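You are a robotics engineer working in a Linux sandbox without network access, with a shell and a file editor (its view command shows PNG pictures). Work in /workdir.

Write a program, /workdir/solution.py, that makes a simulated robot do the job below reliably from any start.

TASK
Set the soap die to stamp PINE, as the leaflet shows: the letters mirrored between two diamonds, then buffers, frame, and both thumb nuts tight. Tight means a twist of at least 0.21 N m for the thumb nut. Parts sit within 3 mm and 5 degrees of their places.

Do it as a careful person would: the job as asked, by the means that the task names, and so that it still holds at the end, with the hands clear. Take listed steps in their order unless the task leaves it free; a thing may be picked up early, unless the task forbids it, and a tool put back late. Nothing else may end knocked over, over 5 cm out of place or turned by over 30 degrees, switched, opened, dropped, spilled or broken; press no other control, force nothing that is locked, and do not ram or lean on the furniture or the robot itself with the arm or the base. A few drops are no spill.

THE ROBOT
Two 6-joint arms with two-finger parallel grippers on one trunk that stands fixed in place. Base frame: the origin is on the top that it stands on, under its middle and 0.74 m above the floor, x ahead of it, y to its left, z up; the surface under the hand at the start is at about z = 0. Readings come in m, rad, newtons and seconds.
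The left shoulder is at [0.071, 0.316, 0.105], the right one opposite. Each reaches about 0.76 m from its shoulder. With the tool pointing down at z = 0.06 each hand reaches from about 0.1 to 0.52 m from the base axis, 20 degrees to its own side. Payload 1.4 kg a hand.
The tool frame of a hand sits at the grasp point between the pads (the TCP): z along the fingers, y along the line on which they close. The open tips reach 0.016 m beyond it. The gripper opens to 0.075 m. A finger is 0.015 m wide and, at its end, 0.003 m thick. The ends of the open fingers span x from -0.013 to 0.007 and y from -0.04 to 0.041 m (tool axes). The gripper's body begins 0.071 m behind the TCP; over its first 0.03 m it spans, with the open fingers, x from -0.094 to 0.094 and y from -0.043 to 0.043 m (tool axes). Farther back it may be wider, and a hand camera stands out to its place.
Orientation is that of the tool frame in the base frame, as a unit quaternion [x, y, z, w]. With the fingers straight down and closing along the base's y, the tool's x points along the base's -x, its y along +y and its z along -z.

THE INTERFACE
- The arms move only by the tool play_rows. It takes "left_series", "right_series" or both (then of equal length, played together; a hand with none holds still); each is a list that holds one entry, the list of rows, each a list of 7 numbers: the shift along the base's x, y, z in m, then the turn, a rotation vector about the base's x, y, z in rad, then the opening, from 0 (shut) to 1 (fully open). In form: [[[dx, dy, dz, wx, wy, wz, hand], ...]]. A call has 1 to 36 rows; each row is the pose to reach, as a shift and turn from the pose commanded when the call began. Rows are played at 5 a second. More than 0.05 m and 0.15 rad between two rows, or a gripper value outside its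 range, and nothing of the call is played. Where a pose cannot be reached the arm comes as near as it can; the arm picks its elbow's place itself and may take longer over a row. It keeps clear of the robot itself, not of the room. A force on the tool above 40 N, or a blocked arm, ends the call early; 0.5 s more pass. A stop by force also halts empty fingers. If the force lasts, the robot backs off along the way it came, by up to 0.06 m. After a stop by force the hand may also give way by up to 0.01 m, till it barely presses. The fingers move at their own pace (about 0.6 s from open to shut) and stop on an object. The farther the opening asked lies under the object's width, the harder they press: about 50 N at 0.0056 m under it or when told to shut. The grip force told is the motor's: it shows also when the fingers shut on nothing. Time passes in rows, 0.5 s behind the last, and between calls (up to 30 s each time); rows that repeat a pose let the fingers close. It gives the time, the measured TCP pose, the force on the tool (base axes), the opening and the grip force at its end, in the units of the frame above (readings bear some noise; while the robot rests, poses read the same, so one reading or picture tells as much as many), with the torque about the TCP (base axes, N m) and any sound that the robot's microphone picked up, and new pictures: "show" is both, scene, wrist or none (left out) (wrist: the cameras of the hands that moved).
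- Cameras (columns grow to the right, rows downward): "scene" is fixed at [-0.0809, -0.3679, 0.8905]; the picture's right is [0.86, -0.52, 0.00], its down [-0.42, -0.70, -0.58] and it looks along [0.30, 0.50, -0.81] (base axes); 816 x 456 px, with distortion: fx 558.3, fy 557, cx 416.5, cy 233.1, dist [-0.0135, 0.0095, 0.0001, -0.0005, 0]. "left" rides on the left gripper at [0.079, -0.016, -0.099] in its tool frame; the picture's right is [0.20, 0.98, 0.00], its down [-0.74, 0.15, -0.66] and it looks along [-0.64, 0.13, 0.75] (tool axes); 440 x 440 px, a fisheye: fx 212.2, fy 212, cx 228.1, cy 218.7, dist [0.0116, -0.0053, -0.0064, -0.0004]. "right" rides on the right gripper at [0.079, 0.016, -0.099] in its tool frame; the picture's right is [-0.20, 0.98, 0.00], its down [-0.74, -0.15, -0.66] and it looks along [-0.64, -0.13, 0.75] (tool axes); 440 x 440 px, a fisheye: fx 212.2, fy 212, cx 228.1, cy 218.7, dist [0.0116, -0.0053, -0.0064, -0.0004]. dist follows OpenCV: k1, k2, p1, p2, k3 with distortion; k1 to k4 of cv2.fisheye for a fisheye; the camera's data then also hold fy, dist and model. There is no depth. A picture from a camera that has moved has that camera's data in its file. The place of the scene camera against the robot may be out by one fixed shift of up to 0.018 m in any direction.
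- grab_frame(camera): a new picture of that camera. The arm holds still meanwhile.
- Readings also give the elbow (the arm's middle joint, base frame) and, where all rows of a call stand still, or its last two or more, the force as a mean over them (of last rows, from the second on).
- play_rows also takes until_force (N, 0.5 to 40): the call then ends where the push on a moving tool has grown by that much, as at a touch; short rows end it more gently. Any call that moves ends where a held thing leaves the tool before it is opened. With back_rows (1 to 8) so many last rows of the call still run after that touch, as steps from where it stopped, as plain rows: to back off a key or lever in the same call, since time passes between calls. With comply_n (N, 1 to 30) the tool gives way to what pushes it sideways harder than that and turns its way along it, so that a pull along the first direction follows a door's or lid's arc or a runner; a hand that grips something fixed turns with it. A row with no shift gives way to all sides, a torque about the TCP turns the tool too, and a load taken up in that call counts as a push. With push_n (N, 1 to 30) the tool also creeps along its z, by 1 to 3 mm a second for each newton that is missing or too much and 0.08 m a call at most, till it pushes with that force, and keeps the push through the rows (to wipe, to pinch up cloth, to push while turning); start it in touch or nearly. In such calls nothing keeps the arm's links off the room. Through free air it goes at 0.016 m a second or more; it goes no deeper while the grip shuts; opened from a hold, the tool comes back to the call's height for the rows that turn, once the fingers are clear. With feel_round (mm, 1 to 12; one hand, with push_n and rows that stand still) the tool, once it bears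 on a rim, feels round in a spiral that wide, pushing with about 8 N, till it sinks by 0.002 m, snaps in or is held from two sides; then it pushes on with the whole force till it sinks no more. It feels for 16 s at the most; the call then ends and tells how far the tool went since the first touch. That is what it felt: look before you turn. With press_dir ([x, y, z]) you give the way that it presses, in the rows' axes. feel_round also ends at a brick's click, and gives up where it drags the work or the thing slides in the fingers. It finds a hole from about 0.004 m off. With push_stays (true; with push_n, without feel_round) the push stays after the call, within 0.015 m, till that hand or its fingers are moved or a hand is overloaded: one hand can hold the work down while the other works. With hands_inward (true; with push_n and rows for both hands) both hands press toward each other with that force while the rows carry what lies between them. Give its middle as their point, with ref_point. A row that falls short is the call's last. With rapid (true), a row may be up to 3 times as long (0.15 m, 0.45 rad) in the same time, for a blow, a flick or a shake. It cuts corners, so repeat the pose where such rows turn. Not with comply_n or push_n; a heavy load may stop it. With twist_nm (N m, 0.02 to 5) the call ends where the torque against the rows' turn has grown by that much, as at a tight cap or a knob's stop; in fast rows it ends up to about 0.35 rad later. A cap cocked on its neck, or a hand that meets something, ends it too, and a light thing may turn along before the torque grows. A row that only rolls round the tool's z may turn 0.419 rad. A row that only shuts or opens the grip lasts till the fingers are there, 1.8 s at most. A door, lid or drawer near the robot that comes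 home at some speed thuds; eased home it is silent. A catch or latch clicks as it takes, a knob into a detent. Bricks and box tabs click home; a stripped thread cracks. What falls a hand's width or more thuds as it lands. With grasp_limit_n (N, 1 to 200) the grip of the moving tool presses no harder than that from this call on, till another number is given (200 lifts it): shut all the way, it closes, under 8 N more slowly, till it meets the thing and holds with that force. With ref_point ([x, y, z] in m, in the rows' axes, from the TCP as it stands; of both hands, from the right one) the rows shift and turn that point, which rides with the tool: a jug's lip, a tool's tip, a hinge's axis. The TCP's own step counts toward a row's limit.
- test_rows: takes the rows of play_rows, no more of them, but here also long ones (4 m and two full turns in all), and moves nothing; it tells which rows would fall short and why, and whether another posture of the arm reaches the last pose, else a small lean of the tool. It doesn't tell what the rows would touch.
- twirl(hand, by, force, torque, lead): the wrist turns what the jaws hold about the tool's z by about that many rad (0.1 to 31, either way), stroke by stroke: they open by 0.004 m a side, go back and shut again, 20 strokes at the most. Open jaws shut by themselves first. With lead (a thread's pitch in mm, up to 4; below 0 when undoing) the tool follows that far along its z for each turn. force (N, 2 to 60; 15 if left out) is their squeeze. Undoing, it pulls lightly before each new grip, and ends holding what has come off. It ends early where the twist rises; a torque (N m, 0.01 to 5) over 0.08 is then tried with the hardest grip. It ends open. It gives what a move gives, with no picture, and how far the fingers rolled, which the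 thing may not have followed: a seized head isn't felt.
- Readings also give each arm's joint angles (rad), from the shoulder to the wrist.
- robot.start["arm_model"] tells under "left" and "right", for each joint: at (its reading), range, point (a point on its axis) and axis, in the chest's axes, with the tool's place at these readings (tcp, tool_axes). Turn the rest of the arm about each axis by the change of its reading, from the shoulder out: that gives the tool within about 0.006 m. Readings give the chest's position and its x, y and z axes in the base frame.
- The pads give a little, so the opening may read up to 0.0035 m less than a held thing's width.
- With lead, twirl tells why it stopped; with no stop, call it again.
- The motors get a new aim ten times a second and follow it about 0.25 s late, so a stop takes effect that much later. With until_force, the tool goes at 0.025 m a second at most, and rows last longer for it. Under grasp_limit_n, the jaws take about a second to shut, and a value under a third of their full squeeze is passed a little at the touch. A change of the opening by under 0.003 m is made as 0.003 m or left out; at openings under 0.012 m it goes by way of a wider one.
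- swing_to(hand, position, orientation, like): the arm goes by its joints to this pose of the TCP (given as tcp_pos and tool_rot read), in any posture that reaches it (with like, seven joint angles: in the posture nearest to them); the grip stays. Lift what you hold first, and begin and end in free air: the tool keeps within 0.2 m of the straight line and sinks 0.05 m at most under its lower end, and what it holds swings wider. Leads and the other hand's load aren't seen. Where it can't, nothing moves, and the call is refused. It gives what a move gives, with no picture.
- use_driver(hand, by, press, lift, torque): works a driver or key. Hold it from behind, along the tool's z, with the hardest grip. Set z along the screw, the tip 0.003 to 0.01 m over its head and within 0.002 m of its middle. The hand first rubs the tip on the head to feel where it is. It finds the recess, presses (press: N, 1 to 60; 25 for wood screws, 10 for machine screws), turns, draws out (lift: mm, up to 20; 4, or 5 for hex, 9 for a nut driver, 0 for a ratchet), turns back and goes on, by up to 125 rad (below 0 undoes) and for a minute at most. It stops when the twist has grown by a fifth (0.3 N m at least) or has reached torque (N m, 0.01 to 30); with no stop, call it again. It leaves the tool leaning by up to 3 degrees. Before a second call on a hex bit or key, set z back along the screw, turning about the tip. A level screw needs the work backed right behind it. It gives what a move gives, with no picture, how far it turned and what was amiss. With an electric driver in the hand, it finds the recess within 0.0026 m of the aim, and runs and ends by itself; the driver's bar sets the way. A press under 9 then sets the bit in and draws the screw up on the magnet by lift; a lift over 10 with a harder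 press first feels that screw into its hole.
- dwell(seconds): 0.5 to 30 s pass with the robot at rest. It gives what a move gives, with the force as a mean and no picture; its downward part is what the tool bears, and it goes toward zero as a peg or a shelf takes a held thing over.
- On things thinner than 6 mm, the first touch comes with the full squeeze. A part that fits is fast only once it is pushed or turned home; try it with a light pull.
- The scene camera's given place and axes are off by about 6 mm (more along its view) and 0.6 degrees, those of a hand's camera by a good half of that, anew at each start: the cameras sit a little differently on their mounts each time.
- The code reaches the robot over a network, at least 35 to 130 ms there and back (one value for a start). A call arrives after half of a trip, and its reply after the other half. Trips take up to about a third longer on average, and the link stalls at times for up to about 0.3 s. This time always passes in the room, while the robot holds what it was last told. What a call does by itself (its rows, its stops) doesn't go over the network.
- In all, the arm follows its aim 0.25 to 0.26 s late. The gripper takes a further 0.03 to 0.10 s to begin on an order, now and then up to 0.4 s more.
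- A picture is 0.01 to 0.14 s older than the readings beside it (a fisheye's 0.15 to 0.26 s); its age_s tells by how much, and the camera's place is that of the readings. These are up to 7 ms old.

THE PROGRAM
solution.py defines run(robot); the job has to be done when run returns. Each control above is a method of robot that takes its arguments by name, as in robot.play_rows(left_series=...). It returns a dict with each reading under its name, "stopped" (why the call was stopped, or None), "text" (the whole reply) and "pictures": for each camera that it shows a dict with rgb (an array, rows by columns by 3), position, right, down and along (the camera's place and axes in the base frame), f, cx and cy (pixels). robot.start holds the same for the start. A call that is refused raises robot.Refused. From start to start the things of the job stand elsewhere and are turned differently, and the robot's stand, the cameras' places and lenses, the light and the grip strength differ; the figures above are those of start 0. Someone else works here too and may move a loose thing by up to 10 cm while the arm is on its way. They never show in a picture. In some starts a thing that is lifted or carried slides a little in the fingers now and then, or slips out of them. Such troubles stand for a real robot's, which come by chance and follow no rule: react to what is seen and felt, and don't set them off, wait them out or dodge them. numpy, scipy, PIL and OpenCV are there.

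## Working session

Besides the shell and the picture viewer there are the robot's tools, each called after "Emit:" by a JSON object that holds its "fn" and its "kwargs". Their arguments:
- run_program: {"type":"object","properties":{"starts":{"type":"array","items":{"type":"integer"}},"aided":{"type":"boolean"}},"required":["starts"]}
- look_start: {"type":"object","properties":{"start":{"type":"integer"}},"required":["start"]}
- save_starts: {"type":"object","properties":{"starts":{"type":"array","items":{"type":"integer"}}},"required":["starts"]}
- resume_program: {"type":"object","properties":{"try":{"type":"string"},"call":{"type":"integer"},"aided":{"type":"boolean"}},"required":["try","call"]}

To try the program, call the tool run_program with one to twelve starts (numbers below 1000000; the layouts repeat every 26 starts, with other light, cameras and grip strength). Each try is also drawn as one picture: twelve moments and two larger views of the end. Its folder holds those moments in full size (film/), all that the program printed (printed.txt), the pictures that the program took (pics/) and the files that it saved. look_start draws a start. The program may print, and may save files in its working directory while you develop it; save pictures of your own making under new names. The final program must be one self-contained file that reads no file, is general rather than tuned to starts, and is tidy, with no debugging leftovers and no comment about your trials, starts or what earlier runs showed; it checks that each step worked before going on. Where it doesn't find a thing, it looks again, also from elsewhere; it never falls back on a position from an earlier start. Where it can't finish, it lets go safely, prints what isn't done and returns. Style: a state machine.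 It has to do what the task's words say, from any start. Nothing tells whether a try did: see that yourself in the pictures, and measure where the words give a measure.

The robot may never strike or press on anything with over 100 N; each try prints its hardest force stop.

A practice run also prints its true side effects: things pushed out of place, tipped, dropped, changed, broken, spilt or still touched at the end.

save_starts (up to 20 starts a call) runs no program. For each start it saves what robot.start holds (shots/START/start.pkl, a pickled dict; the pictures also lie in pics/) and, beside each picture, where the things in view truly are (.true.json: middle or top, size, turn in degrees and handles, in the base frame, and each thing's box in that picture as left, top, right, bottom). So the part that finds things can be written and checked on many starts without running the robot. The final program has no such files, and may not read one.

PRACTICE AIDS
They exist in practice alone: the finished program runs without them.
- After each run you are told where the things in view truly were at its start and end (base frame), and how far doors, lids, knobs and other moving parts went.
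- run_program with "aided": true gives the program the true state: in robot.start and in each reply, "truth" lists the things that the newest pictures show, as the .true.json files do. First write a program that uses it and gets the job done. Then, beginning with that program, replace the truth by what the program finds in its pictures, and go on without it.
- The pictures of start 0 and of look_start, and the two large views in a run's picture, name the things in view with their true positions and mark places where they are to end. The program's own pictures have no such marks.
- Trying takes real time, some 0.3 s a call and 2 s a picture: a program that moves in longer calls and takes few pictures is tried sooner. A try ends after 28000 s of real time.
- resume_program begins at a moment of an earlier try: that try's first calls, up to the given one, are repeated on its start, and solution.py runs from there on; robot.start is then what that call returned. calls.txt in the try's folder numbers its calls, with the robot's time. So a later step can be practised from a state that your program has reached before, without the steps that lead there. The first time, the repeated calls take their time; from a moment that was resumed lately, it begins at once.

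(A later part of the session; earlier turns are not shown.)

```bash
cd /workdir && cat src/00* src/10* src/20* src/30* 2>/dev/null
```

```text
import itertools
from dataclasses import dataclass, field

import cv2
import numpy as np
from scipy.spatial.transform import Rotation

DEG = np.pi / 180
MM = 1e-3
X, Y, Z = np.eye(3)


# ---------------------------------------------------------------- geometry

def unit(v):
    return v / (np.linalg.norm(v, axis=-1, keepdims=True) + 1e-12)


def rot(vector):
    return Rotation.from_rotvec(vector).as_matrix()


def pose(rotation=np.eye(3), place=(0, 0, 0)):
    """A 4x4 pose, or a stack of them."""
    rotation = np.asarray(rotation)
    T = np.zeros(rotation.shape[:-2] + (4, 4))
    T[..., :3, :3], T[..., :3, 3], T[..., 3, 3] = rotation, place, 1
    return T


def flat(x=0.0, y=0.0, z=0.0, yaw=0.0):
    return pose(rot(Z * yaw), (x, y, z))


def inv(T):
    back = np.swapaxes(T[..., :3, :3], -1, -2)
    return pose(back, -(back @ T[..., :3, 3:])[..., 0])


def apply(T, points):
    return np.asarray(points) @ T[:3, :3].T + T[:3, 3]


def heading(T):
    return np.arctan2(T[1, 0], T[0, 0])


def wrap(angle, period=2 * np.pi):
    return (angle + period / 2) % period - period / 2


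def angle_between(a, b):
    return np.arccos(np.clip(np.dot(unit(a), unit(b)), -1, 1))


def lean(T):
    return np.arccos(np.clip(T[..., 2, 2], -1, 1))


def moved(T, step):
    """T shifted by step[:3] and turned about its own origin by step[3:], in base axes."""
    step = np.asarray(step, float)
    return pose(rot(step[..., 3:]) @ T[..., :3, :3], T[..., :3, 3] + step[..., :3])


def shifted(T, shift):
    return pose(T[..., :3, :3], T[..., :3, 3] + shift)


def step_to(A, B):
    """The step for which moved(A, step) is B."""
    turn = Rotation.from_matrix(B[..., :3, :3] @ np.swapaxes(A[..., :3, :3], -1, -2)).as_rotvec()
    return np.concatenate([B[..., :3, 3] - A[..., :3, 3], turn], -1)


def upright(T, z):
    """T laid level at the height z, with its heading kept."""
    return flat(T[0, 3], T[1, 3], z, heading(T))


def spread(shift_mm, turn_deg, axes=np.eye(3)):
    """The covariance of a step, from its standard deviations along and about the given axes."""
    deviations = np.r_[np.broadcast_to(shift_mm, 3) * MM, np.broadcast_to(turn_deg, 3) * DEG]
    both = np.kron(np.eye(2), axes)
    return both @ np.diag(deviations ** 2) @ both.T


def lever(offset):
    """The matrix that carries a small step over to a point at this offset."""
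    M = np.eye(6)
    M[:3, 3:] = np.cross(np.eye(3), offset).T
    return M


# ---------------------------------------------------------------- the arms

SIDES = ('left', 'right')
JOINTS = [0, 1, 3, 4, 5, 6]
FULL_OPENING = 0.075
FRICTION_LAG = np.array([0.25, 0.7, 0.6, 0.45, 0.35, 0.3]) * DEG
JOINT_MARGIN = np.array([5, 5, 3, 2, 5, 3]) * DEG

# How an arm truly stands against its readings: the usual size and the spread of each error.
OFFSET, SAG, PLAY, STAND, MOUNT = slice(0, 6), slice(6, 12), slice(12, 18), slice(18, 21), slice(21, 27)
ERROR_MEAN = np.r_[np.zeros(6), np.array([0, 0.03, 0.25, 0.8, 0.8, 0]) * DEG, np.array([0.08, 0, 0, 0, 0, 0]) * DEG,
                   0, 0, -1.3 * DEG, np.zeros(6)]
ERROR_SPREAD = np.r_[np.array([2, 2, 2, 3, 3, 5]) * DEG, np.array([0.01, 0.08, 0.12, 0.4, 0.6, 0.01]) * DEG,
                     np.array([0.1, 0.03, 0.03, 0.03, 0.04, 0.04]) * DEG, 1.5 * MM, 0.3 * DEG, 0.5 * DEG,
                     np.array([3, 3, 7]) * MM, np.full(3, 0.4 * DEG)]


def camera_pose(picture):
    axes = np.array([picture['right'], picture['down'], picture['along']]).T
    return pose(Rotation.from_matrix(axes).as_matrix(), picture['position'])


class Arm:
    """The kinematics of one arm, its learnt errors, and what it was last told and read."""

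    def __init__(self, start, side):
        model, chest = start['arm_model'][side], np.array(start['chest position'])
        self.side = side
        self.zero = np.array(model['at'])[JOINTS]
        self.limits = np.array(model['range'])[JOINTS].T
        self.points = np.array(model['point'])[JOINTS] + chest
        self.axes = unit(np.array(model['axis'])[JOINTS])
        self.skews = np.array([np.cross(np.eye(3), axis) for axis in self.axes])
        self.tool0 = pose(Rotation.from_matrix(np.array(model['tool_axes']).T).as_matrix(), model['tcp'] + chest)
        self.foot = self.points[0]
        self.errors = ERROR_MEAN.copy()
        self.read(start)
        self.command, self.grip = self.q.copy(), FULL_OPENING
        self.given_mount = inv(self.chain(self.q)[0]) @ camera_pose(start['pictures'][side])
        self.white, self.barred = None, []

    def chain(self, q):
        """The tool's pose as read, and each joint's axis and point, for one or many postures."""
        turn = (q - self.zero)[..., None, None]
        R = np.eye(3) + np.sin(turn) * self.skews + (1 - np.cos(turn)) * (self.skews @ self.skews)
        links = pose(R, self.points - (R @ self.points[..., None])[..., 0])
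        for i in range(1, 6):
            links[..., i, :, :] = links[..., i - 1, :, :] @ links[..., i, :, :]
        axes = (links[..., :3, :3] @ self.axes[..., None])[..., 0]
        points = (links[..., :3, :3] @ self.points[..., None])[..., 0] + links[..., :3, 3]
        return links[..., 5, :, :] @ self.tool0, axes, points

    def jacobian(self, q):
        T, axes, points = self.chain(q)
        return T, np.swapaxes(np.concatenate([np.cross(axes, T[..., None, :3, 3] - points), axes], -1), -1, -2)

    def load(self, q):
        """The torque that the arm's own weight puts on each joint."""
        T, axes, p = self.chain(q)
        p = np.moveaxis(p, -2, 0)
        masses = ((1.4, (p[1] + p[2]) / 2, 1), (1.0, (p[2] + p[3]) / 2, 2), (0.45, p[4], 3),
                  (0.75, 0.6 * p[5] + 0.4 * T[..., :3, 3], 5))
        moments = sum(np.cross(centre - p, -9.81 * mass * Z).T * (np.arange(6) <= last)
                      for mass, centre, last in masses)
        return (np.moveaxis(moments.T, 0, -2) * axes).sum(-1)

    def stand(self, errors):
        lift, roll, pitch = errors[STAND]
        R = rot([roll, pitch, 0])
        return pose(R, self.foot - R @ self.foot + lift * Z)

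    def tool_at(self, q, play=0.0, errors=None, load=None):
        """Where the tool truly is when the joints read q."""
        e = self.errors if errors is None else errors
        load = self.load(q) if load is None else load
        return self.stand(e) @ self.chain(q + e[OFFSET] + e[SAG] * load + e[PLAY] * play)[0]

    def mount(self, errors=None):
        return self.given_mount @ moved(np.eye(4), (self.errors if errors is None else errors)[MOUNT])

    @property
    def play(self):
        return np.tanh((self.q - self.command) / 0.004)

    @property
    def tool(self):
        return self.tool_at(self.q, self.play)

    def solve(self, T):
        """The joint readings that put the tool at T (one pose or many), and whether it is in reach."""
        goal = inv(self.stand(self.errors)) @ T
        q = np.zeros(T.shape[:-2] + (6,)) + [0, 0.3, 1.5, 1.2, np.pi / 2, 0]
        azimuth = self.azimuth(goal[..., :3, 3])
        q[..., 0] = azimuth * self.axes[0, 2]
        q[..., 5] = wrap(np.arctan2(-goal[..., 0, 1], goal[..., 1, 1]) - azimuth)
        for _ in range(25):
            now, J = self.jacobian(q)
            miss = step_to(now, goal)
            Jt = np.swapaxes(J, -1, -2)
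            change = np.linalg.solve(Jt @ J + 2e-5 * np.eye(6), Jt @ miss[..., None])[..., 0]
            q = q + change / np.maximum(1, np.abs(change).max(-1, keepdims=True) / 0.4)
            if np.abs(miss).max() < 1e-5:
                break
        q[..., 5] = wrap(q[..., 5])
        true = q
        for _ in range(3):
            q = true - self.errors[OFFSET] - self.errors[SAG] * self.load(q)
        inside = (q > self.limits[0] + JOINT_MARGIN) & (q < self.limits[1] - JOINT_MARGIN)
        return q, inside.all(-1) & (np.abs(miss).max(-1) < 3e-4)

    def azimuth(self, place):
        return np.arctan2(place[..., 1] - self.foot[1], place[..., 0] - self.foot[0])

    def radius(self, place):
        return np.hypot(place[..., 1] - self.foot[1], place[..., 0] - self.foot[0])

    def read(self, reply):
        """Takes the joint angles from a reply and sharpens them with the finer reading of the TCP."""
        q = np.array(reply[f'{self.side}_joint angles'])[JOINTS]
        T, J = self.jacobian(q)
        told = pose(Rotation.from_quat(reply[f'{self.side}_tool_rot']).as_matrix(), reply[f'{self.side}_tcp_pos'])
        self.q = q + J.T @ np.linalg.solve(J @ J.T + np.diag([0.002] * 3 + [0.5] * 3), step_to(T, told))
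        self.opening = reply[f'{self.side}_opening']

    def read_picture(self, picture):
        """Takes the joint angles from the camera's place that comes with a picture."""
        for _ in range(3):
            T, J = self.jacobian(self.q)
            self.q = self.q + np.linalg.solve(J, step_to(T, camera_pose(picture) @ inv(self.given_mount)))


def hand_down(place, yaw):
    """The tool pointing down at a place, closing across the direction yaw."""
    return pose(rot(Z * yaw) @ np.diag([-1.0, 1, -1]), place)


# ---------------------------------------------------------------- pictures

FINGER_SECTIONS = ((0.0165, -0.005, 0.007, 0.003), (-0.012, -0.020, 0.012, 0.008),
                   (-0.056, -0.040, 0.018, 0.024), (-0.075, -0.040, 0.018, 0.024))
FINGER_TIPS = np.array([[0.0043, -0.039, 0.0153], [0.0043, 0.039, 0.0153]])
TABLE_COLOUR = np.array([220.0, 208.0, 168.0])


class View:
    """One picture of a hand camera, with the arm's state when it was taken."""

    def __init__(self, arm, picture):
        arm.read_picture(picture)
        self.arm, self.raw = arm, picture['rgb']
        self.focal = np.array([picture['f'], picture['fy']])
        self.centre = np.array([picture['cx'], picture['cy']])
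        self.distortion = np.array(picture['dist'])
        self.q, self.play, self.opening = arm.q.copy(), arm.play, arm.opening
        self.load = arm.load(self.q)
        self._colour = self._clear = None
        self.update()

    def update(self):
        self.tool = self.arm.tool_at(self.q, self.play, load=self.load)
        self.camera = self.tool @ self.arm.mount()
        self.eye = self.camera[:3, 3]

    def _bend(self, angle):
        return 1 + np.polyval(np.r_[self.distortion[::-1], 0], angle ** 2)

    def project_local(self, points):
        radius = np.hypot(points[..., 0], points[..., 1]) + 1e-12
        angle = np.arctan2(radius, points[..., 2])
        return points[..., :2] * (angle * self._bend(angle) / radius)[..., None] * self.focal + self.centre

    def project(self, points):
        return self.project_local(apply(inv(self.camera), points))

    def rays_local(self, pixels):
        plane = (np.asarray(pixels, float) - self.centre) / self.focal
        radius = np.linalg.norm(plane, axis=-1, keepdims=True) + 1e-12
        angle = radius
        for _ in range(6):
            angle = radius / self._bend(angle)
        return np.concatenate([plane * np.sin(angle) / radius, np.cos(angle)], -1)

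    def ground(self, pixels, z):
        """Where the rays of these pixels meet the level z."""
        rays = self.rays_local(pixels) @ self.camera[:3, :3].T
        return self.eye + rays * (z - self.eye[2]) / np.minimum(rays[..., 2:], -1e-3)

    @property
    def colour(self):
        """The picture with the camera's colour cast taken out, so that the table has its usual colour."""
        if self._colour is None:
            self._colour = (self.raw * (TABLE_COLOUR / self.arm.white)).astype(np.float32)
        return self._colour

    @property
    def clear(self):
        """Which pixels lie inside the lens's circle and beside the hand."""
        if self._clear is None:
            rows, columns = np.indices(self.raw.shape[:2])
            rays = self.rays_local(np.dstack([columns, rows])[::4, ::4])
            in_tool = rays @ self.arm.mount()[:3, :3].T
            free = (rays[..., 2] > np.cos(62 * DEG)) & (np.arctan2(-in_tool[..., 0], in_tool[..., 2]) < 60 * DEG)
            mask = cv2.resize(free.astype(np.uint8), rows.shape[::-1], interpolation=cv2.INTER_NEAREST)
            for side in (-1, 1):
                rings = [[(x, side * (self.opening / 2 + y), z) for x in (x0, x1) for y in (0, thick)]
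                         for z, x0, x1, thick in FINGER_SECTIONS]
                for a, b in zip(rings, rings[1:]):
                    corners = self.project_local(apply(inv(self.arm.mount()), np.array(a + b)))
                    cv2.fillConvexPoly(mask, cv2.convexHull(np.round(corners).astype(np.int32)), 0)
            self._clear = cv2.erode(mask, np.ones((5, 5), np.uint8), borderValue=0)
        return self._clear

    def sample(self, image, pixels, how=cv2.INTER_LINEAR):
        grid = pixels.astype(np.float32).reshape(-1, pixels.shape[-2], 2)
        return cv2.remap(image, grid, None, how).reshape(pixels.shape[:-1] + image.shape[2:])

    def sees(self, points, blockers=()):
        """Which of these points are in the picture, hidden neither by the hand nor by a blocking body."""
        seen = self.sample(self.clear, self.project(points), cv2.INTER_NEAREST) > 0
        for body in blockers:
            seen &= ~body.hides(self.eye, points)
        return seen

    def forget_pixels(self):
        self._colour = self._clear = None
```

```bash
cd /workdir && cat src/40* src/45*
```

```text
# ---------------------------------------------------------------- the things and their edges

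# Mixes of red, green and blue that fall off across an edge, from the face to what lies beyond it.
NONE, BRIGHT, DARK, GREY, STRIPE, RUBBER, BLUE, BLUE_RIM, BRASS, BROWN, GLYPH = range(11)
CONTRASTS = np.array([(0, 0, 0), (0.3, 0.4, 0.3), (-0.3, -0.4, -0.3), (-0.5, -0.5, 1), (0.7, -0.7, 0),
                      (0.5, -0.8, 0), (-0.7, 0, 0.7), (-0.9, 0, 0.4), (-1, 2, -1.2), (0.45, 0, -0.9),
                      (0.2, 0.5, 0)], np.float32)


def rectangle(half_x, half_y, y=0.0):
    return np.array([(-half_x, y - half_y), (half_x, y - half_y), (half_x, y + half_y), (-half_x, y + half_y)])


def circle(radius, x=0.0, corners=24):
    turn = np.arange(corners) * 2 * np.pi / corners
    return np.c_[x + radius * np.cos(turn), radius * np.sin(turn)]


def edge(a, b, face, side, contrasts, step):
    """Sample points of an edge between two faces: place, direction, both normals and three contrasts,
    which apply when only the first face, only the second or both are turned to the camera."""
    length = np.linalg.norm(b - a)
    count = max(1, int(round(length / step)) - 1)
    share = np.arange(1, count + 1)[:, None] / (count + 1)
    return np.hstack([a + share * (b - a), np.tile(np.r_[(b - a) / length, face, side, contrasts], (count, 1))])


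def outline(corners, z, face, contrasts, step):
    """The edges of a level polygon; what it bounds lies to the left of its sides."""
    points = np.c_[corners, np.full(len(corners), z)]
    return np.vstack([edge(a, b, face, unit(np.cross(b - a, Z)), contrasts, step)
                      for a, b in zip(points, np.roll(points, -1, 0))])


def mark(corners, z, contrast, step, face=Z):
    return outline(corners, z, face, (contrast, NONE, contrast), step)


def prism(corners, bottom, top, contrasts, step):
    """The edges of an upright prism; the contrasts are those of its caps' edges."""
    points = np.c_[corners, np.zeros(len(corners))]
    normals = unit(np.cross(np.roll(points, -1, 0) - points, Z))
    posts = [edge(p + bottom * Z, p + top * Z, before, after, (contrasts[1], contrasts[1], NONE), step)
             for p, before, after in zip(points, np.roll(normals, 1, 0), normals)]
    return np.vstack([outline(corners, top, Z, contrasts, step), outline(corners, bottom, -Z, contrasts, step)] + posts)


@dataclass(eq=False)
class Shape:
    name: str
    half: np.ndarray
    edges: np.ndarray
    round: bool = False


@dataclass(eq=False)
class Body:
    """A thing of a known shape; T is the pose of its middle."""
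    shape: Shape
    T: np.ndarray
    sure: bool = True

    @property
    def place(self):
        return self.T[:3, 3]

    def hides(self, eye, points, margin=1.2 * MM):
        """Which of the points lie behind this body, seen from the eye."""
        back = inv(self.T)
        start, way = apply(back, eye), (points - eye) @ self.T[:3, :3]
        half = self.shape.half + margin
        with np.errstate(divide='ignore', invalid='ignore'):
            ends = np.stack([(-half - start) / way, (half - start) / way])
        enter, leave = ends.min(0).max(-1), ends.max(0).min(-1)
        return (enter < leave) & (leave > 0) & (enter < 1)

    def distance(self, points):
        """How far the points are outside this body (below zero: inside)."""
        local = np.abs((points - self.place) @ self.T[:3, :3])
        if self.shape.round:
            local = np.stack([np.hypot(local[..., 0], local[..., 1]), 0 * local[..., 1], local[..., 2]], -1)
        over = local - self.shape.half
        return np.linalg.norm(np.maximum(over, 0), axis=-1) + np.minimum(over.max(-1), 0)


DIE_HEIGHT = 0.020
DIE_TOP = DIE_HEIGHT / 2
STRIPE_Y = -0.03375
STUD_X, STUD_TOP = 0.100, 0.052
DIE = Shape('die', np.array([0.130, 0.040, DIE_TOP]), np.vstack([
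    outline(rectangle(0.130, 0.0403, 0.0004), DIE_TOP, Z, (GREY, NONE, NONE), 3 * MM),
    mark(rectangle(0.080, 0.00295, STRIPE_Y), DIE_TOP, STRIPE, 3 * MM),
    mark(rectangle(0.0774, 0.0162), DIE_TOP, DARK, 2.5 * MM)]))
TRAY = Shape('tray', np.array([0.100, 0.110, 0.006]),
             prism(rectangle(0.100, 0.110), -0.006, 0.006, (BROWN, BROWN, NONE), 4 * MM))
BOARD = Shape('peg board', np.array([0.110, 0.022, 0.004]),
              prism(rectangle(0.110, 0.022), -0.004, 0.004, (BROWN, BROWN, NONE), 3 * MM))
PEG = Shape('peg', np.array([0.003, 0.003, 0.008]), None, True)
STUD = Shape('stud', np.array([0.004, 0.004, 0.016]), None, True)
FRAME = Shape('frame', np.array([0.118, 0.027, 0.003]), np.vstack(
    [prism(rectangle(0.118, 0.027), -0.003, 0.003, (BLUE_RIM, BLUE_RIM, NONE), 3 * MM),
     mark(rectangle(0.078, 0.0165)[::-1], 0.003, BLUE, 3 * MM)]
    + [mark(circle(0.005, x, 12)[::-1], 0.003, BLUE, 3 * MM) for x in (-0.1, 0.1)]))
BUFFER = Shape('buffer', np.array([0.011, 0.011, 0.006]), np.vstack(
    [prism(circle(0.011), -0.006, 0.006, (RUBBER, RUBBER, NONE), 1.5 * MM)]
    + [mark(circle(0.0043, 0, 12)[::-1], 0.006 * side, RUBBER, 1.5 * MM, side * Z) for side in (-1, 1)]), True)
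NUT = Shape('thumb nut', np.array([0.015, 0.015, 0.0075]), np.vstack(
    [prism(circle(0.0148), -0.0015, 0.0075, (BRASS, BROWN, BRASS), 1.5 * MM),
     mark(circle(0.0042, 0, 12)[::-1], 0.0075, BRIGHT, 1.5 * MM)]), True)


def glyph_outlines(w=8.4, h=11.5, t=4.4):
    """The outlines of the mirrored glyphs on upright blocks, in mm."""
    v, g, m = w - t, h - t, t / 2
    return {
        'diamond': [[(0, -9.8), (7.7, 0), (0, 9.8), (-7.7, 0)]],
        'P': [[(v, -h), (w, -h), (w, h), (-4.9, h), (-w, 8.6), (-w, -0.4), (-4.9, -3.3), (v, -3.3)],
              [(-v, 1.1), (-v, g), (v, g), (v, 1.1)]],
        'I': [[(-5.5, -h), (5.5, -h), (5.5, -g), (m, -g), (m, g), (5.5, g), (5.5, h), (-5.5, h), (-5.5, g),
               (-m, g), (-m, -g), (-5.5, -g)]],
        'N': [[(-w, -h), (-v, -h), (v, 3.2), (v, -h), (w, -h), (w, h), (v, h), (-v, -3.2), (-v, h), (-w, h)]],
        'E': [[(-w, -h), (w, -h), (w, h), (-w, h), (-w, g), (v, g), (v, m), (-6.4, m), (-6.4, -m), (v, -m),
               (v, -g), (-w, -g)]],
        'L': [[(-w, -h), (w, -h), (w, h), (v, h), (v, -g), (-w, -g)]],
        'T': [[(-m, -h), (m, -h), (m, g), (w, g), (w, h), (-w, h), (-w, g), (-m, g)]],
        'H': [[(-w, -h), (-v, -h), (-v, -m), (v, -m), (v, -h), (w, -h), (w, h), (v, h), (v, m), (-v, m),
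               (-v, h), (-w, h)]]}


GLYPHS = glyph_outlines()
BLOCK_HALF = np.array([0.011, 0.015, 0.014])
BLOCKS = {name: Shape(name, BLOCK_HALF, np.vstack(
    [prism(rectangle(0.011, 0.015), -0.014, 0.0135, (NONE, BROWN, NONE), 2 * MM),
     mark(rectangle(0.0102, 0.0142), 0.0137, DARK, 2.5 * MM)]
    + [mark(np.array(corners) * MM, 0.014, GLYPH, 1.6 * MM) for corners in outlines]))
    for name, outlines in GLYPHS.items()}


# ---------------------------------------------------------------- fitting a shape to pictures

EDGE_NOISE, EDGE_BIAS = 0.9, 0.25
LOOSE = spread(12, 4)


@dataclass
class Fit:
    T: np.ndarray
    information: np.ndarray
    support: float
    count: int

    def good(self, support, count):
        return self.support >= support and self.count >= count


def match_edges(view, edges, T, reach, blockers):
    """For the edge points that the view should show: where the picture has the edge, and how clearly."""
    eye = apply(inv(T), view.eye)
    towards = unit(eye - edges[:, :3])
    first, second = (towards * edges[:, 6:9]).sum(1) > 0, (towards * edges[:, 9:12]).sum(1) > 0
    contrast = np.select([first & second, first, second], [edges[:, 14], edges[:, 12], edges[:, 13]]).astype(int)
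    keep = (contrast != NONE) & view.sees(apply(T, edges[:, :3]), blockers)
    edges, contrast = edges[keep], contrast[keep]
    if not len(edges):
        return None
    at, ahead, beyond = view.project(apply(T, edges[:, :3] + 1e-4 * np.stack(
        [0 * edges[:, :3], edges[:, 3:6], edges[:, 9:12]])))
    along = unit(ahead - at)
    normal = along[:, ::-1] * [1, -1]
    normal *= np.sign((normal * (beyond - at)).sum(1))[:, None]
    offsets = np.arange(-reach - 1.5, reach + 1.6, 0.5)
    pixels = at[:, None] + offsets[:, None] * normal[:, None] + np.array([-1, 0, 1])[:, None, None, None] * along[:, None]
    colours = view.sample(view.colour, pixels, cv2.INTER_CUBIC).mean(0)
    gain = np.clip(100 / (colours.mean((1, 2)) + 1), 1, 2)
    profile = (colours * CONTRASTS[contrast][:, None]).sum(-1) * gain[:, None]
    fall = profile[:, :-2] - profile[:, 2:]
    fall = (fall[:, :-2] + 2 * fall[:, 1:-1] + fall[:, 2:]) / 4
    before, here, after, offsets = fall[:, :-2], fall[:, 1:-1], fall[:, 2:], offsets[3:-3]
    peaks = np.where((here >= before) & (here > after), here, 0)
    best = np.arange(len(edges)), np.argmax(peaks * np.exp(-0.5 * (offsets / reach) ** 2), 1)
    bend = np.minimum(before[best] - 2 * here[best] + after[best], -1e-6)
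    offset = offsets[best[1]] + 0.5 * np.clip(0.5 * (before[best] - after[best]) / bend, -1, 1)
    return edges[:, :3], at + offset[:, None] * normal, normal, np.clip((peaks[best] - 3) / 5, 0, 1), contrast


def edge_misses(view, T, points, found, normal):
    """How many pixels each edge point is off, and how that changes with a step of T."""
    world = apply(T, points)
    pixels = view.project(world + 1e-5 * np.vstack([np.zeros(3), np.eye(3)])[:, None])
    miss = ((pixels - found) * normal).sum(-1)
    slope = (miss[1:] - miss[0]).T / 1e-5
    return miss[0], np.hstack([slope, np.cross(world - T[:3, 3], slope)])


def fit(shape, guess, views, prior, blockers=(), reaches=(6, 3, 2), start=None):
    """The pose near the guess (whose covariance is prior) at which the shape's edges meet the pictures'."""
    T, stiffness = guess if start is None else start, np.linalg.inv(prior)
    information, hits = np.zeros((6, 6)), np.zeros(0)
    for reach in reaches:
        matches = [(view, match_edges(view, shape.edges, T, reach, blockers)) for view in views]
        for width in np.maximum(reach * np.array([0.6, 0.36, 0.22]), 0.7):
            information, pull, hits = np.zeros((6, 6)), -stiffness @ step_to(guess, T), np.zeros(0)
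            for view, match in matches:
                if match is not None:
                    miss, J = edge_misses(view, T, *match[:3])
                    weight = match[3] / (1 + (miss / width) ** 2) ** 2 / EDGE_NOISE ** 2
                    kinds = np.eye(len(CONTRASTS))[match[4]] * weight[:, None]
                    shared = J.T @ kinds / (kinds.sum(0) + EDGE_BIAS ** -2)
                    gain = J.T * weight - shared @ kinds.T
                    information += gain @ J
                    pull -= gain @ miss
                    hits = np.r_[hits, match[3] * np.exp(-0.5 * (miss / 0.8) ** 2)]
            T = moved(T, np.linalg.solve(information + stiffness, pull))
    return Fit(T, information, hits.mean() if len(hits) else 0.0, len(hits))
```

```bash
cd /workdir && cat src/50* src/60*
```

```text
# ---------------------------------------------------------------- learning the arms' errors

MODEL_NOISE = spread(0.45, 0.2)


def table_white(views):
    """The colour that the table has in this camera."""
    pixels = np.vstack([view.raw[view.clear > 0][::7] for view in views]).astype(float)
    pixels = pixels[(pixels[:, 1] > 0.8 * pixels[:, 0]) & (pixels[:, 2] > 0.5 * pixels[:, 0]) & (pixels[:, 1] > 90)]
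    return np.median(pixels[pixels[:, 1] > np.percentile(pixels[:, 1], 30)], 0)


def find_finger_tips(views):
    """The pixels of both open finger tips, which stay dark while the background changes."""
    brightest = np.max([view.raw[..., 1] for view in views], 0).astype(np.float32)
    view, tips = views[0], []
    for tip in FINGER_TIPS:
        end, root = view.project_local(apply(inv(view.arm.given_mount), [tip, tip * [1, 1.1, 0] - 0.004 * Z]))
        left, top = int(end[0]) - 22, int(end[1]) - 18
        patch = cv2.resize(brightest[top:top + 48, left:left + 44], None, fx=8, fy=8, interpolation=cv2.INTER_CUBIC)
        dark = (patch < np.percentile(patch, [5, 55]).mean()).astype(np.uint8)
        _, labels, stats, _ = cv2.connectedComponentsWithStats(dark)
        rows, columns = np.nonzero(labels == 1 + np.argmax(stats[1:, cv2.CC_STAT_AREA]))
        pixels = (np.c_[columns, rows] + 0.5) / 8 - 0.5 + (left, top)
        advance = pixels @ unit(end - root)
        tips.append(pixels[advance > advance.max() - 2].mean(0))
    return np.array(tips)


class Calibration:
    """Fits both arms' errors, and the places of large things at rest, to all pictures of those things."""

    def __init__(self, arms):
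        self.arms = arms
        self.sightings = {arm: [] for arm in arms}
        self.tips = {}
        self.covariance = np.diag(np.tile(ERROR_SPREAD, len(arms)) ** 2)

    def add(self, view, body, found):
        carry = lever(found.T[:3, 3] - view.tool[:3, 3])
        noise = np.linalg.inv(found.information + np.linalg.inv(LOOSE) / 4) + carry @ MODEL_NOISE @ carry.T
        self.sightings[view.arm].append((view, body, inv(view.camera) @ found.T, np.linalg.inv(np.linalg.cholesky(noise))))

    def arm_misses(self, arm, errors, places):
        """The weighted misses of one arm's sightings, and those of its finger tips."""
        views, bodies, seen, weights = zip(*self.sightings[arm])
        q, play, load = (np.array([getattr(view, name) for view in views]) for name in ('q', 'play', 'load'))
        cameras = arm.tool_at(q, play, errors, load) @ arm.mount(errors)
        steps = step_to(cameras @ np.array(seen), np.array([places[body] for body in bodies]))
        return (np.array(weights) @ steps[..., None])[..., 0]

    def solve(self, rounds=3):
        bodies = list(dict.fromkeys(sighting[1] for arm in self.arms for sighting in self.sightings[arm]))
        size = len(ERROR_MEAN)
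        spreads = np.r_[np.tile(ERROR_SPREAD, len(self.arms)), np.ones(3 * len(bodies))]
        for _ in range(rounds):
            H = np.diag(spreads ** -2.0)
            pull = np.r_[np.concatenate([ERROR_MEAN - arm.errors for arm in self.arms]), np.zeros(3 * len(bodies))]
            pull /= spreads ** 2
            for k, arm in enumerate(self.arms):
                columns = np.r_[k * size:(k + 1) * size, len(self.arms) * size:len(spreads)]
                for misses in (self._sighting_misses, self._tip_misses):
                    miss = misses(arm, bodies, np.zeros(len(columns)))
                    if not miss.size:
                        continue
                    J = np.stack([(misses(arm, bodies, step) - miss).ravel() / 1e-6
                                  for step in 1e-6 * np.eye(len(columns))], 1)
                    weight = np.repeat(1 / (1 + (miss ** 2).mean(1) / 6), miss.shape[1])
                    H[np.ix_(columns, columns)] += J.T @ (J * weight[:, None])
                    pull[columns] -= J.T @ (weight * miss.ravel())
            self.covariance = np.linalg.inv(H)
            change = self.covariance @ pull
            for k, arm in enumerate(self.arms):
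                arm.errors = arm.errors + change[k * size:(k + 1) * size]
            for body, (dx, dy, turn) in zip(bodies, change[len(self.arms) * size:].reshape(-1, 3)):
                body.T = moved(body.T, (dx, dy, 0, 0, 0, turn))

    def _sighting_misses(self, arm, bodies, step):
        if not self.sightings[arm]:
            return np.zeros(0)
        size = len(ERROR_MEAN)
        places = {body: moved(body.T, (dx, dy, 0, 0, 0, turn)) if dx or dy or turn else body.T
                  for body, (dx, dy, turn) in zip(bodies, step[size:].reshape(-1, 3))}
        return self.arm_misses(arm, arm.errors + step[:size], places)

    def _tip_misses(self, arm, bodies, step):
        if arm not in self.tips:
            return np.zeros(0)
        view, pixels = self.tips[arm]
        mount = arm.mount(arm.errors + step[:len(ERROR_MEAN)])
        return (view.project_local(apply(inv(mount), FINGER_TIPS)) - pixels).reshape(1, -1) / 0.5


# ---------------------------------------------------------------- finding things

def patches(view, mask, z, least):
    """The patches of a pixel mask, laid on the level z: middle, heading, length, width and points of each."""
    count, labels, stats, _ = cv2.connectedComponentsWithStats((mask & (view.clear > 0)).astype(np.uint8))
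    for label in np.nonzero(stats[:, cv2.CC_STAT_AREA] >= least)[0]:
        if label == 0:
            continue
        points = view.ground(np.argwhere(labels == label)[:, ::-1], z)
        if np.linalg.norm(points - view.eye, axis=1).max() > 0.75:
            continue
        middle, sides, turn = cv2.minAreaRect(points[:, :2].astype(np.float32))
        turn = turn * DEG + (np.pi / 2 if sides[1] > sides[0] else 0)
        yield flat(*middle, z, turn), max(sides), min(sides), points


def best_fit(fits):
    return max(fits, key=lambda found: found.support * min(found.count, 150), default=None)


def find_die(view):
    """The die, from its red stripe."""
    red, green, blue = np.moveaxis(view.colour, -1, 0)
    stripe = (red > 1.6 * green) & (red > 90) & (green < 1.5 * blue + 8)
    return best_fit(fit(DIE, T @ flat(yaw=turn) @ flat(y=-STRIPE_Y, z=-DIE_TOP), [view], LOOSE, reaches=(8, 5, 3, 2, 2))
                    for T, length, width, _ in patches(view, stripe, DIE_HEIGHT, 60)
                    if 0.135 < length < 0.19 and width < 0.016 for turn in (0, np.pi))


def find_frame(view):
    red, green, blue = np.moveaxis(view.colour, -1, 0)
    paint = (blue > 1.4 * red + 8) & (blue > 1.15 * green)
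    return best_fit(fit(FRAME, shifted(T, -FRAME.half * Z), [view], LOOSE, reaches=(8, 5, 3, 2, 2))
                    for T, length, width, _ in patches(view, paint, 0.019, 250)
                    if 0.205 < length < 0.28 and 0.04 < width < 0.085)


def wood_mask(view):
    red, green, blue = np.moveaxis(view.colour, -1, 0)
    return cv2.morphologyEx((blue < 0.52 * red).astype(np.uint8), cv2.MORPH_CLOSE, np.ones((7, 7), np.uint8)) > 0


def find_tray(view):
    return best_fit(fit(TRAY, shifted(T, -TRAY.half * Z) @ flat(yaw=turn), [view], LOOSE, reaches=(10, 6, 3, 2, 2))
                    for T, length, width, _ in patches(view, wood_mask(view), 0.012, 2000)
                    if 0.205 < length < 0.26 and 0.187 < width < 0.235 for turn in (0, np.pi / 2))


def find_board(view):
    return best_fit(fit(BOARD, shifted(T, -BOARD.half * Z), [view], spread((15, 15, 1), (0.5, 0.5, 6)),
                        reaches=(12, 8, 5, 3, 2))
                    for T, length, width, _ in patches(view, wood_mask(view), 0.008, 600)
                    if 0.205 < length < 0.275 and 0.038 < width < 0.085)


def glyph_templates(turns=36, reach=18):
    """Each glyph on its plate at each turn, one sample a millimetre, and where the plate lies."""
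    x, y = np.meshgrid(np.arange(-reach, reach + 1), np.arange(-reach, reach + 1))
    templates, plates = [], []
    for turn in np.arange(turns) * 2 * np.pi / turns:
        R = rot(Z * turn)[:2, :2]
        plates.append((np.abs(np.dstack([x, y]) @ R) < (10, 14)).all(-1).ravel())
        for outlines in GLYPHS.values():
            fine = np.zeros((4 * len(x),) * 2, np.float32)
            cv2.fillPoly(fine, [np.round((np.array(c) @ R.T + reach) * 4 + 1.5).astype(np.int32) for c in outlines], 1)
            drawn = cv2.GaussianBlur(cv2.resize(fine, x.shape, interpolation=cv2.INTER_AREA), (0, 0), 1.0).ravel()
            templates.append(unit((drawn - drawn[plates[-1]].mean()) * plates[-1]))
    return np.array(templates, np.float32), np.array(plates, np.float32)


GLYPH_TEMPLATES, GLYPH_PLATES = glyph_templates()


def level_grid(middle, half, z, step=MM):
    along = np.arange(-half, half + step / 2, step)
    x, y = np.meshgrid(middle[0] + along, middle[1] + along)
    return np.dstack([x, y, np.full_like(x, z)])


def read_glyph(view, middle, z):
    """The glyph that matches best near a place on the level z: how well, its block's shape and pose."""
    patch = view.sample(view.colour, view.project(level_grid(middle, 0.025, z)))[..., 1]
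    windows = np.lib.stride_tricks.sliding_window_view(patch, (37, 37)).reshape(-1, 37 * 37)
    variance = (windows ** 2) @ GLYPH_PLATES.T - (windows @ GLYPH_PLATES.T) ** 2 / GLYPH_PLATES.sum(1)
    match = windows @ GLYPH_TEMPLATES.T / np.sqrt(np.repeat(variance, len(GLYPHS), 1) + 2e4)
    row, column, turn, glyph = np.unravel_index(np.argmax(match), (15, 15, len(GLYPH_PLATES), len(GLYPHS)))
    T = flat(middle[0] + (column - 7) * MM, middle[1] + (row - 7) * MM, z - BLOCK_HALF[2],
             turn * 2 * np.pi / len(GLYPH_PLATES))
    return match.max(), list(BLOCKS.values())[glyph], T


def glyph_places(view, middle, half, z):
    """Places on the level z where the picture has yellow amid black."""
    grid = level_grid(middle, half, z, 2 * MM)
    pixels = view.project(grid)
    red, green, blue = np.moveaxis(view.sample(view.colour, pixels), -1, 0)
    clear = view.sample(view.clear, pixels, cv2.INTER_NEAREST) > 0
    black = cv2.blur((clear & (red < 85) & (green > 0.7 * red - 8)).astype(np.float32), (13, 13))
    yellow = cv2.blur((clear & (green > 95) & (green > 0.76 * red)).astype(np.float32), (9, 9))
    score = cv2.GaussianBlur(np.minimum(black, 0.3) * np.minimum(yellow, 0.5), (0, 0), 2.5)
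    return grid[(score > 0.02) & (score == cv2.dilate(score, np.ones((9, 9))))]


def rubber_mask(view):
    red, green, blue = np.moveaxis(view.colour, -1, 0)
    return (red > 2.9 * green) & (red > 50)


def brass_mask(view):
    smooth = cv2.GaussianBlur(view.colour, (0, 0), 0.8)
    red, green, blue = np.moveaxis(smooth, -1, 0)
    return (smooth @ CONTRASTS[BRASS] > 4 + 0.1 * red) & (red > 0.98 * green) & (red > 50)


def surfaces(shape):
    """The heights on which a loose part may stand: the table's and that of its own stand."""
    return np.array([0, {BUFFER: 0.008, NUT: 0.008, FRAME: 0.014}.get(shape, 0.005)])


def face_up(shape, T):
    """A buffer is the same either way up."""
    return T @ np.diag([1, -1, -1, 1]) if shape is BUFFER and T[2, 2] < 0 else T


def set_down(shape, found, views, blockers):
    """The fit of a part that stands level on a surface, where the pictures bear that out."""
    heights = surfaces(shape) + shape.half[2]
    height = heights[np.argmin(np.abs(heights - found.T[2, 3]))]
    if lean(found.T) < 12 * DEG and abs(height - found.T[2, 3]) < 4 * MM:
        level = fit(shape, upright(found.T, height), views, spread((5, 5, 0.6), (0.4, 0.4, 6)), blockers, (4, 2, 2))
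        if level.support > found.support - 0.06:
            return level
    return found


def fit_round(shape, place, views, blockers=()):
    """A round part near a place, whichever way it lies: upright, leaning or on its side."""
    ways = [(0, 0)] + [(40, k * 45) for k in range(8)] + [(90, k * 30) for k in range(6 if shape is BUFFER else 12)]
    fits = []
    for tip, turn in ways:
        guess = pose(rot(Z * turn * DEG) @ rot(Y * tip * DEG), place)
        fits.append(fit(shape, guess, views, spread((7, 7, 4), 15), blockers, (7, 4, 2, 2)))
        if fits[0].support > 0.72 and lean(fits[0].T) < 8 * DEG:
            break
    best = max(fits, key=lambda found: found.support)
    best.T = face_up(shape, best.T)
    return set_down(shape, best, views, blockers)


def on_paper(view, place):
    """Whether a place is ringed by white, as the drawings on the leaflet are."""
    ring = place + np.c_[circle(0.035), np.zeros(24)]
    red, _, blue = view.sample(view.colour, view.project(ring)).T
    return np.mean((blue > 0.87 * red) & (red > 130)) > 0.3


def colour_mask(view, shape):
    return (rubber_mask if shape is BUFFER else brass_mask)(view).astype(np.uint8)


def has_colour(view, shape, T):
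    """Whether a round part's face, where it is turned to the camera, has the part's colour."""
    facing = unit(view.eye - T[:3, 3]) @ T[:3, 2]
    ring = apply(T, np.c_[circle(0.7 * shape.half[0]), np.full(24, np.sign(facing) * shape.half[2])])
    shown = view.sample(colour_mask(view, shape), view.project(ring), cv2.INTER_NEAREST)[view.sees(ring)]
    return abs(facing) < 0.25 or (len(shown) > 8 and shown.mean() > 0.7)


def round_places(view, shape):
    """Where the picture has patches of a round part's colour and size."""
    mask = cv2.morphologyEx(colour_mask(view, shape), cv2.MORPH_OPEN, np.ones((2, 2), np.uint8)) > 0
    return [shifted(T, -0.006 * Z)[:3, 3] for T, length, width, _ in patches(view, mask, 0.018, 30)
            if 1.1 < length / shape.half[0] < 3.8 and width > 0.009 and not on_paper(view, T[:3, 3])]


def find_blocks(view, middle, half):
    """The type blocks that stand upright in a square round a place."""
    blocks = []
    for place in glyph_places(view, middle, half, 0.032):
        match, shape, T = read_glyph(view, place, 0.032)
        if match > 0.78:
            found = fit(shape, T, [view], spread((5, 5, 6), (3, 3, 6)), reaches=(4, 3, 2, 2))
            if found.good(0.47, 60):
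                blocks.append(Body(shape, set_down(shape, found, [view], ()).T))
    return blocks
```

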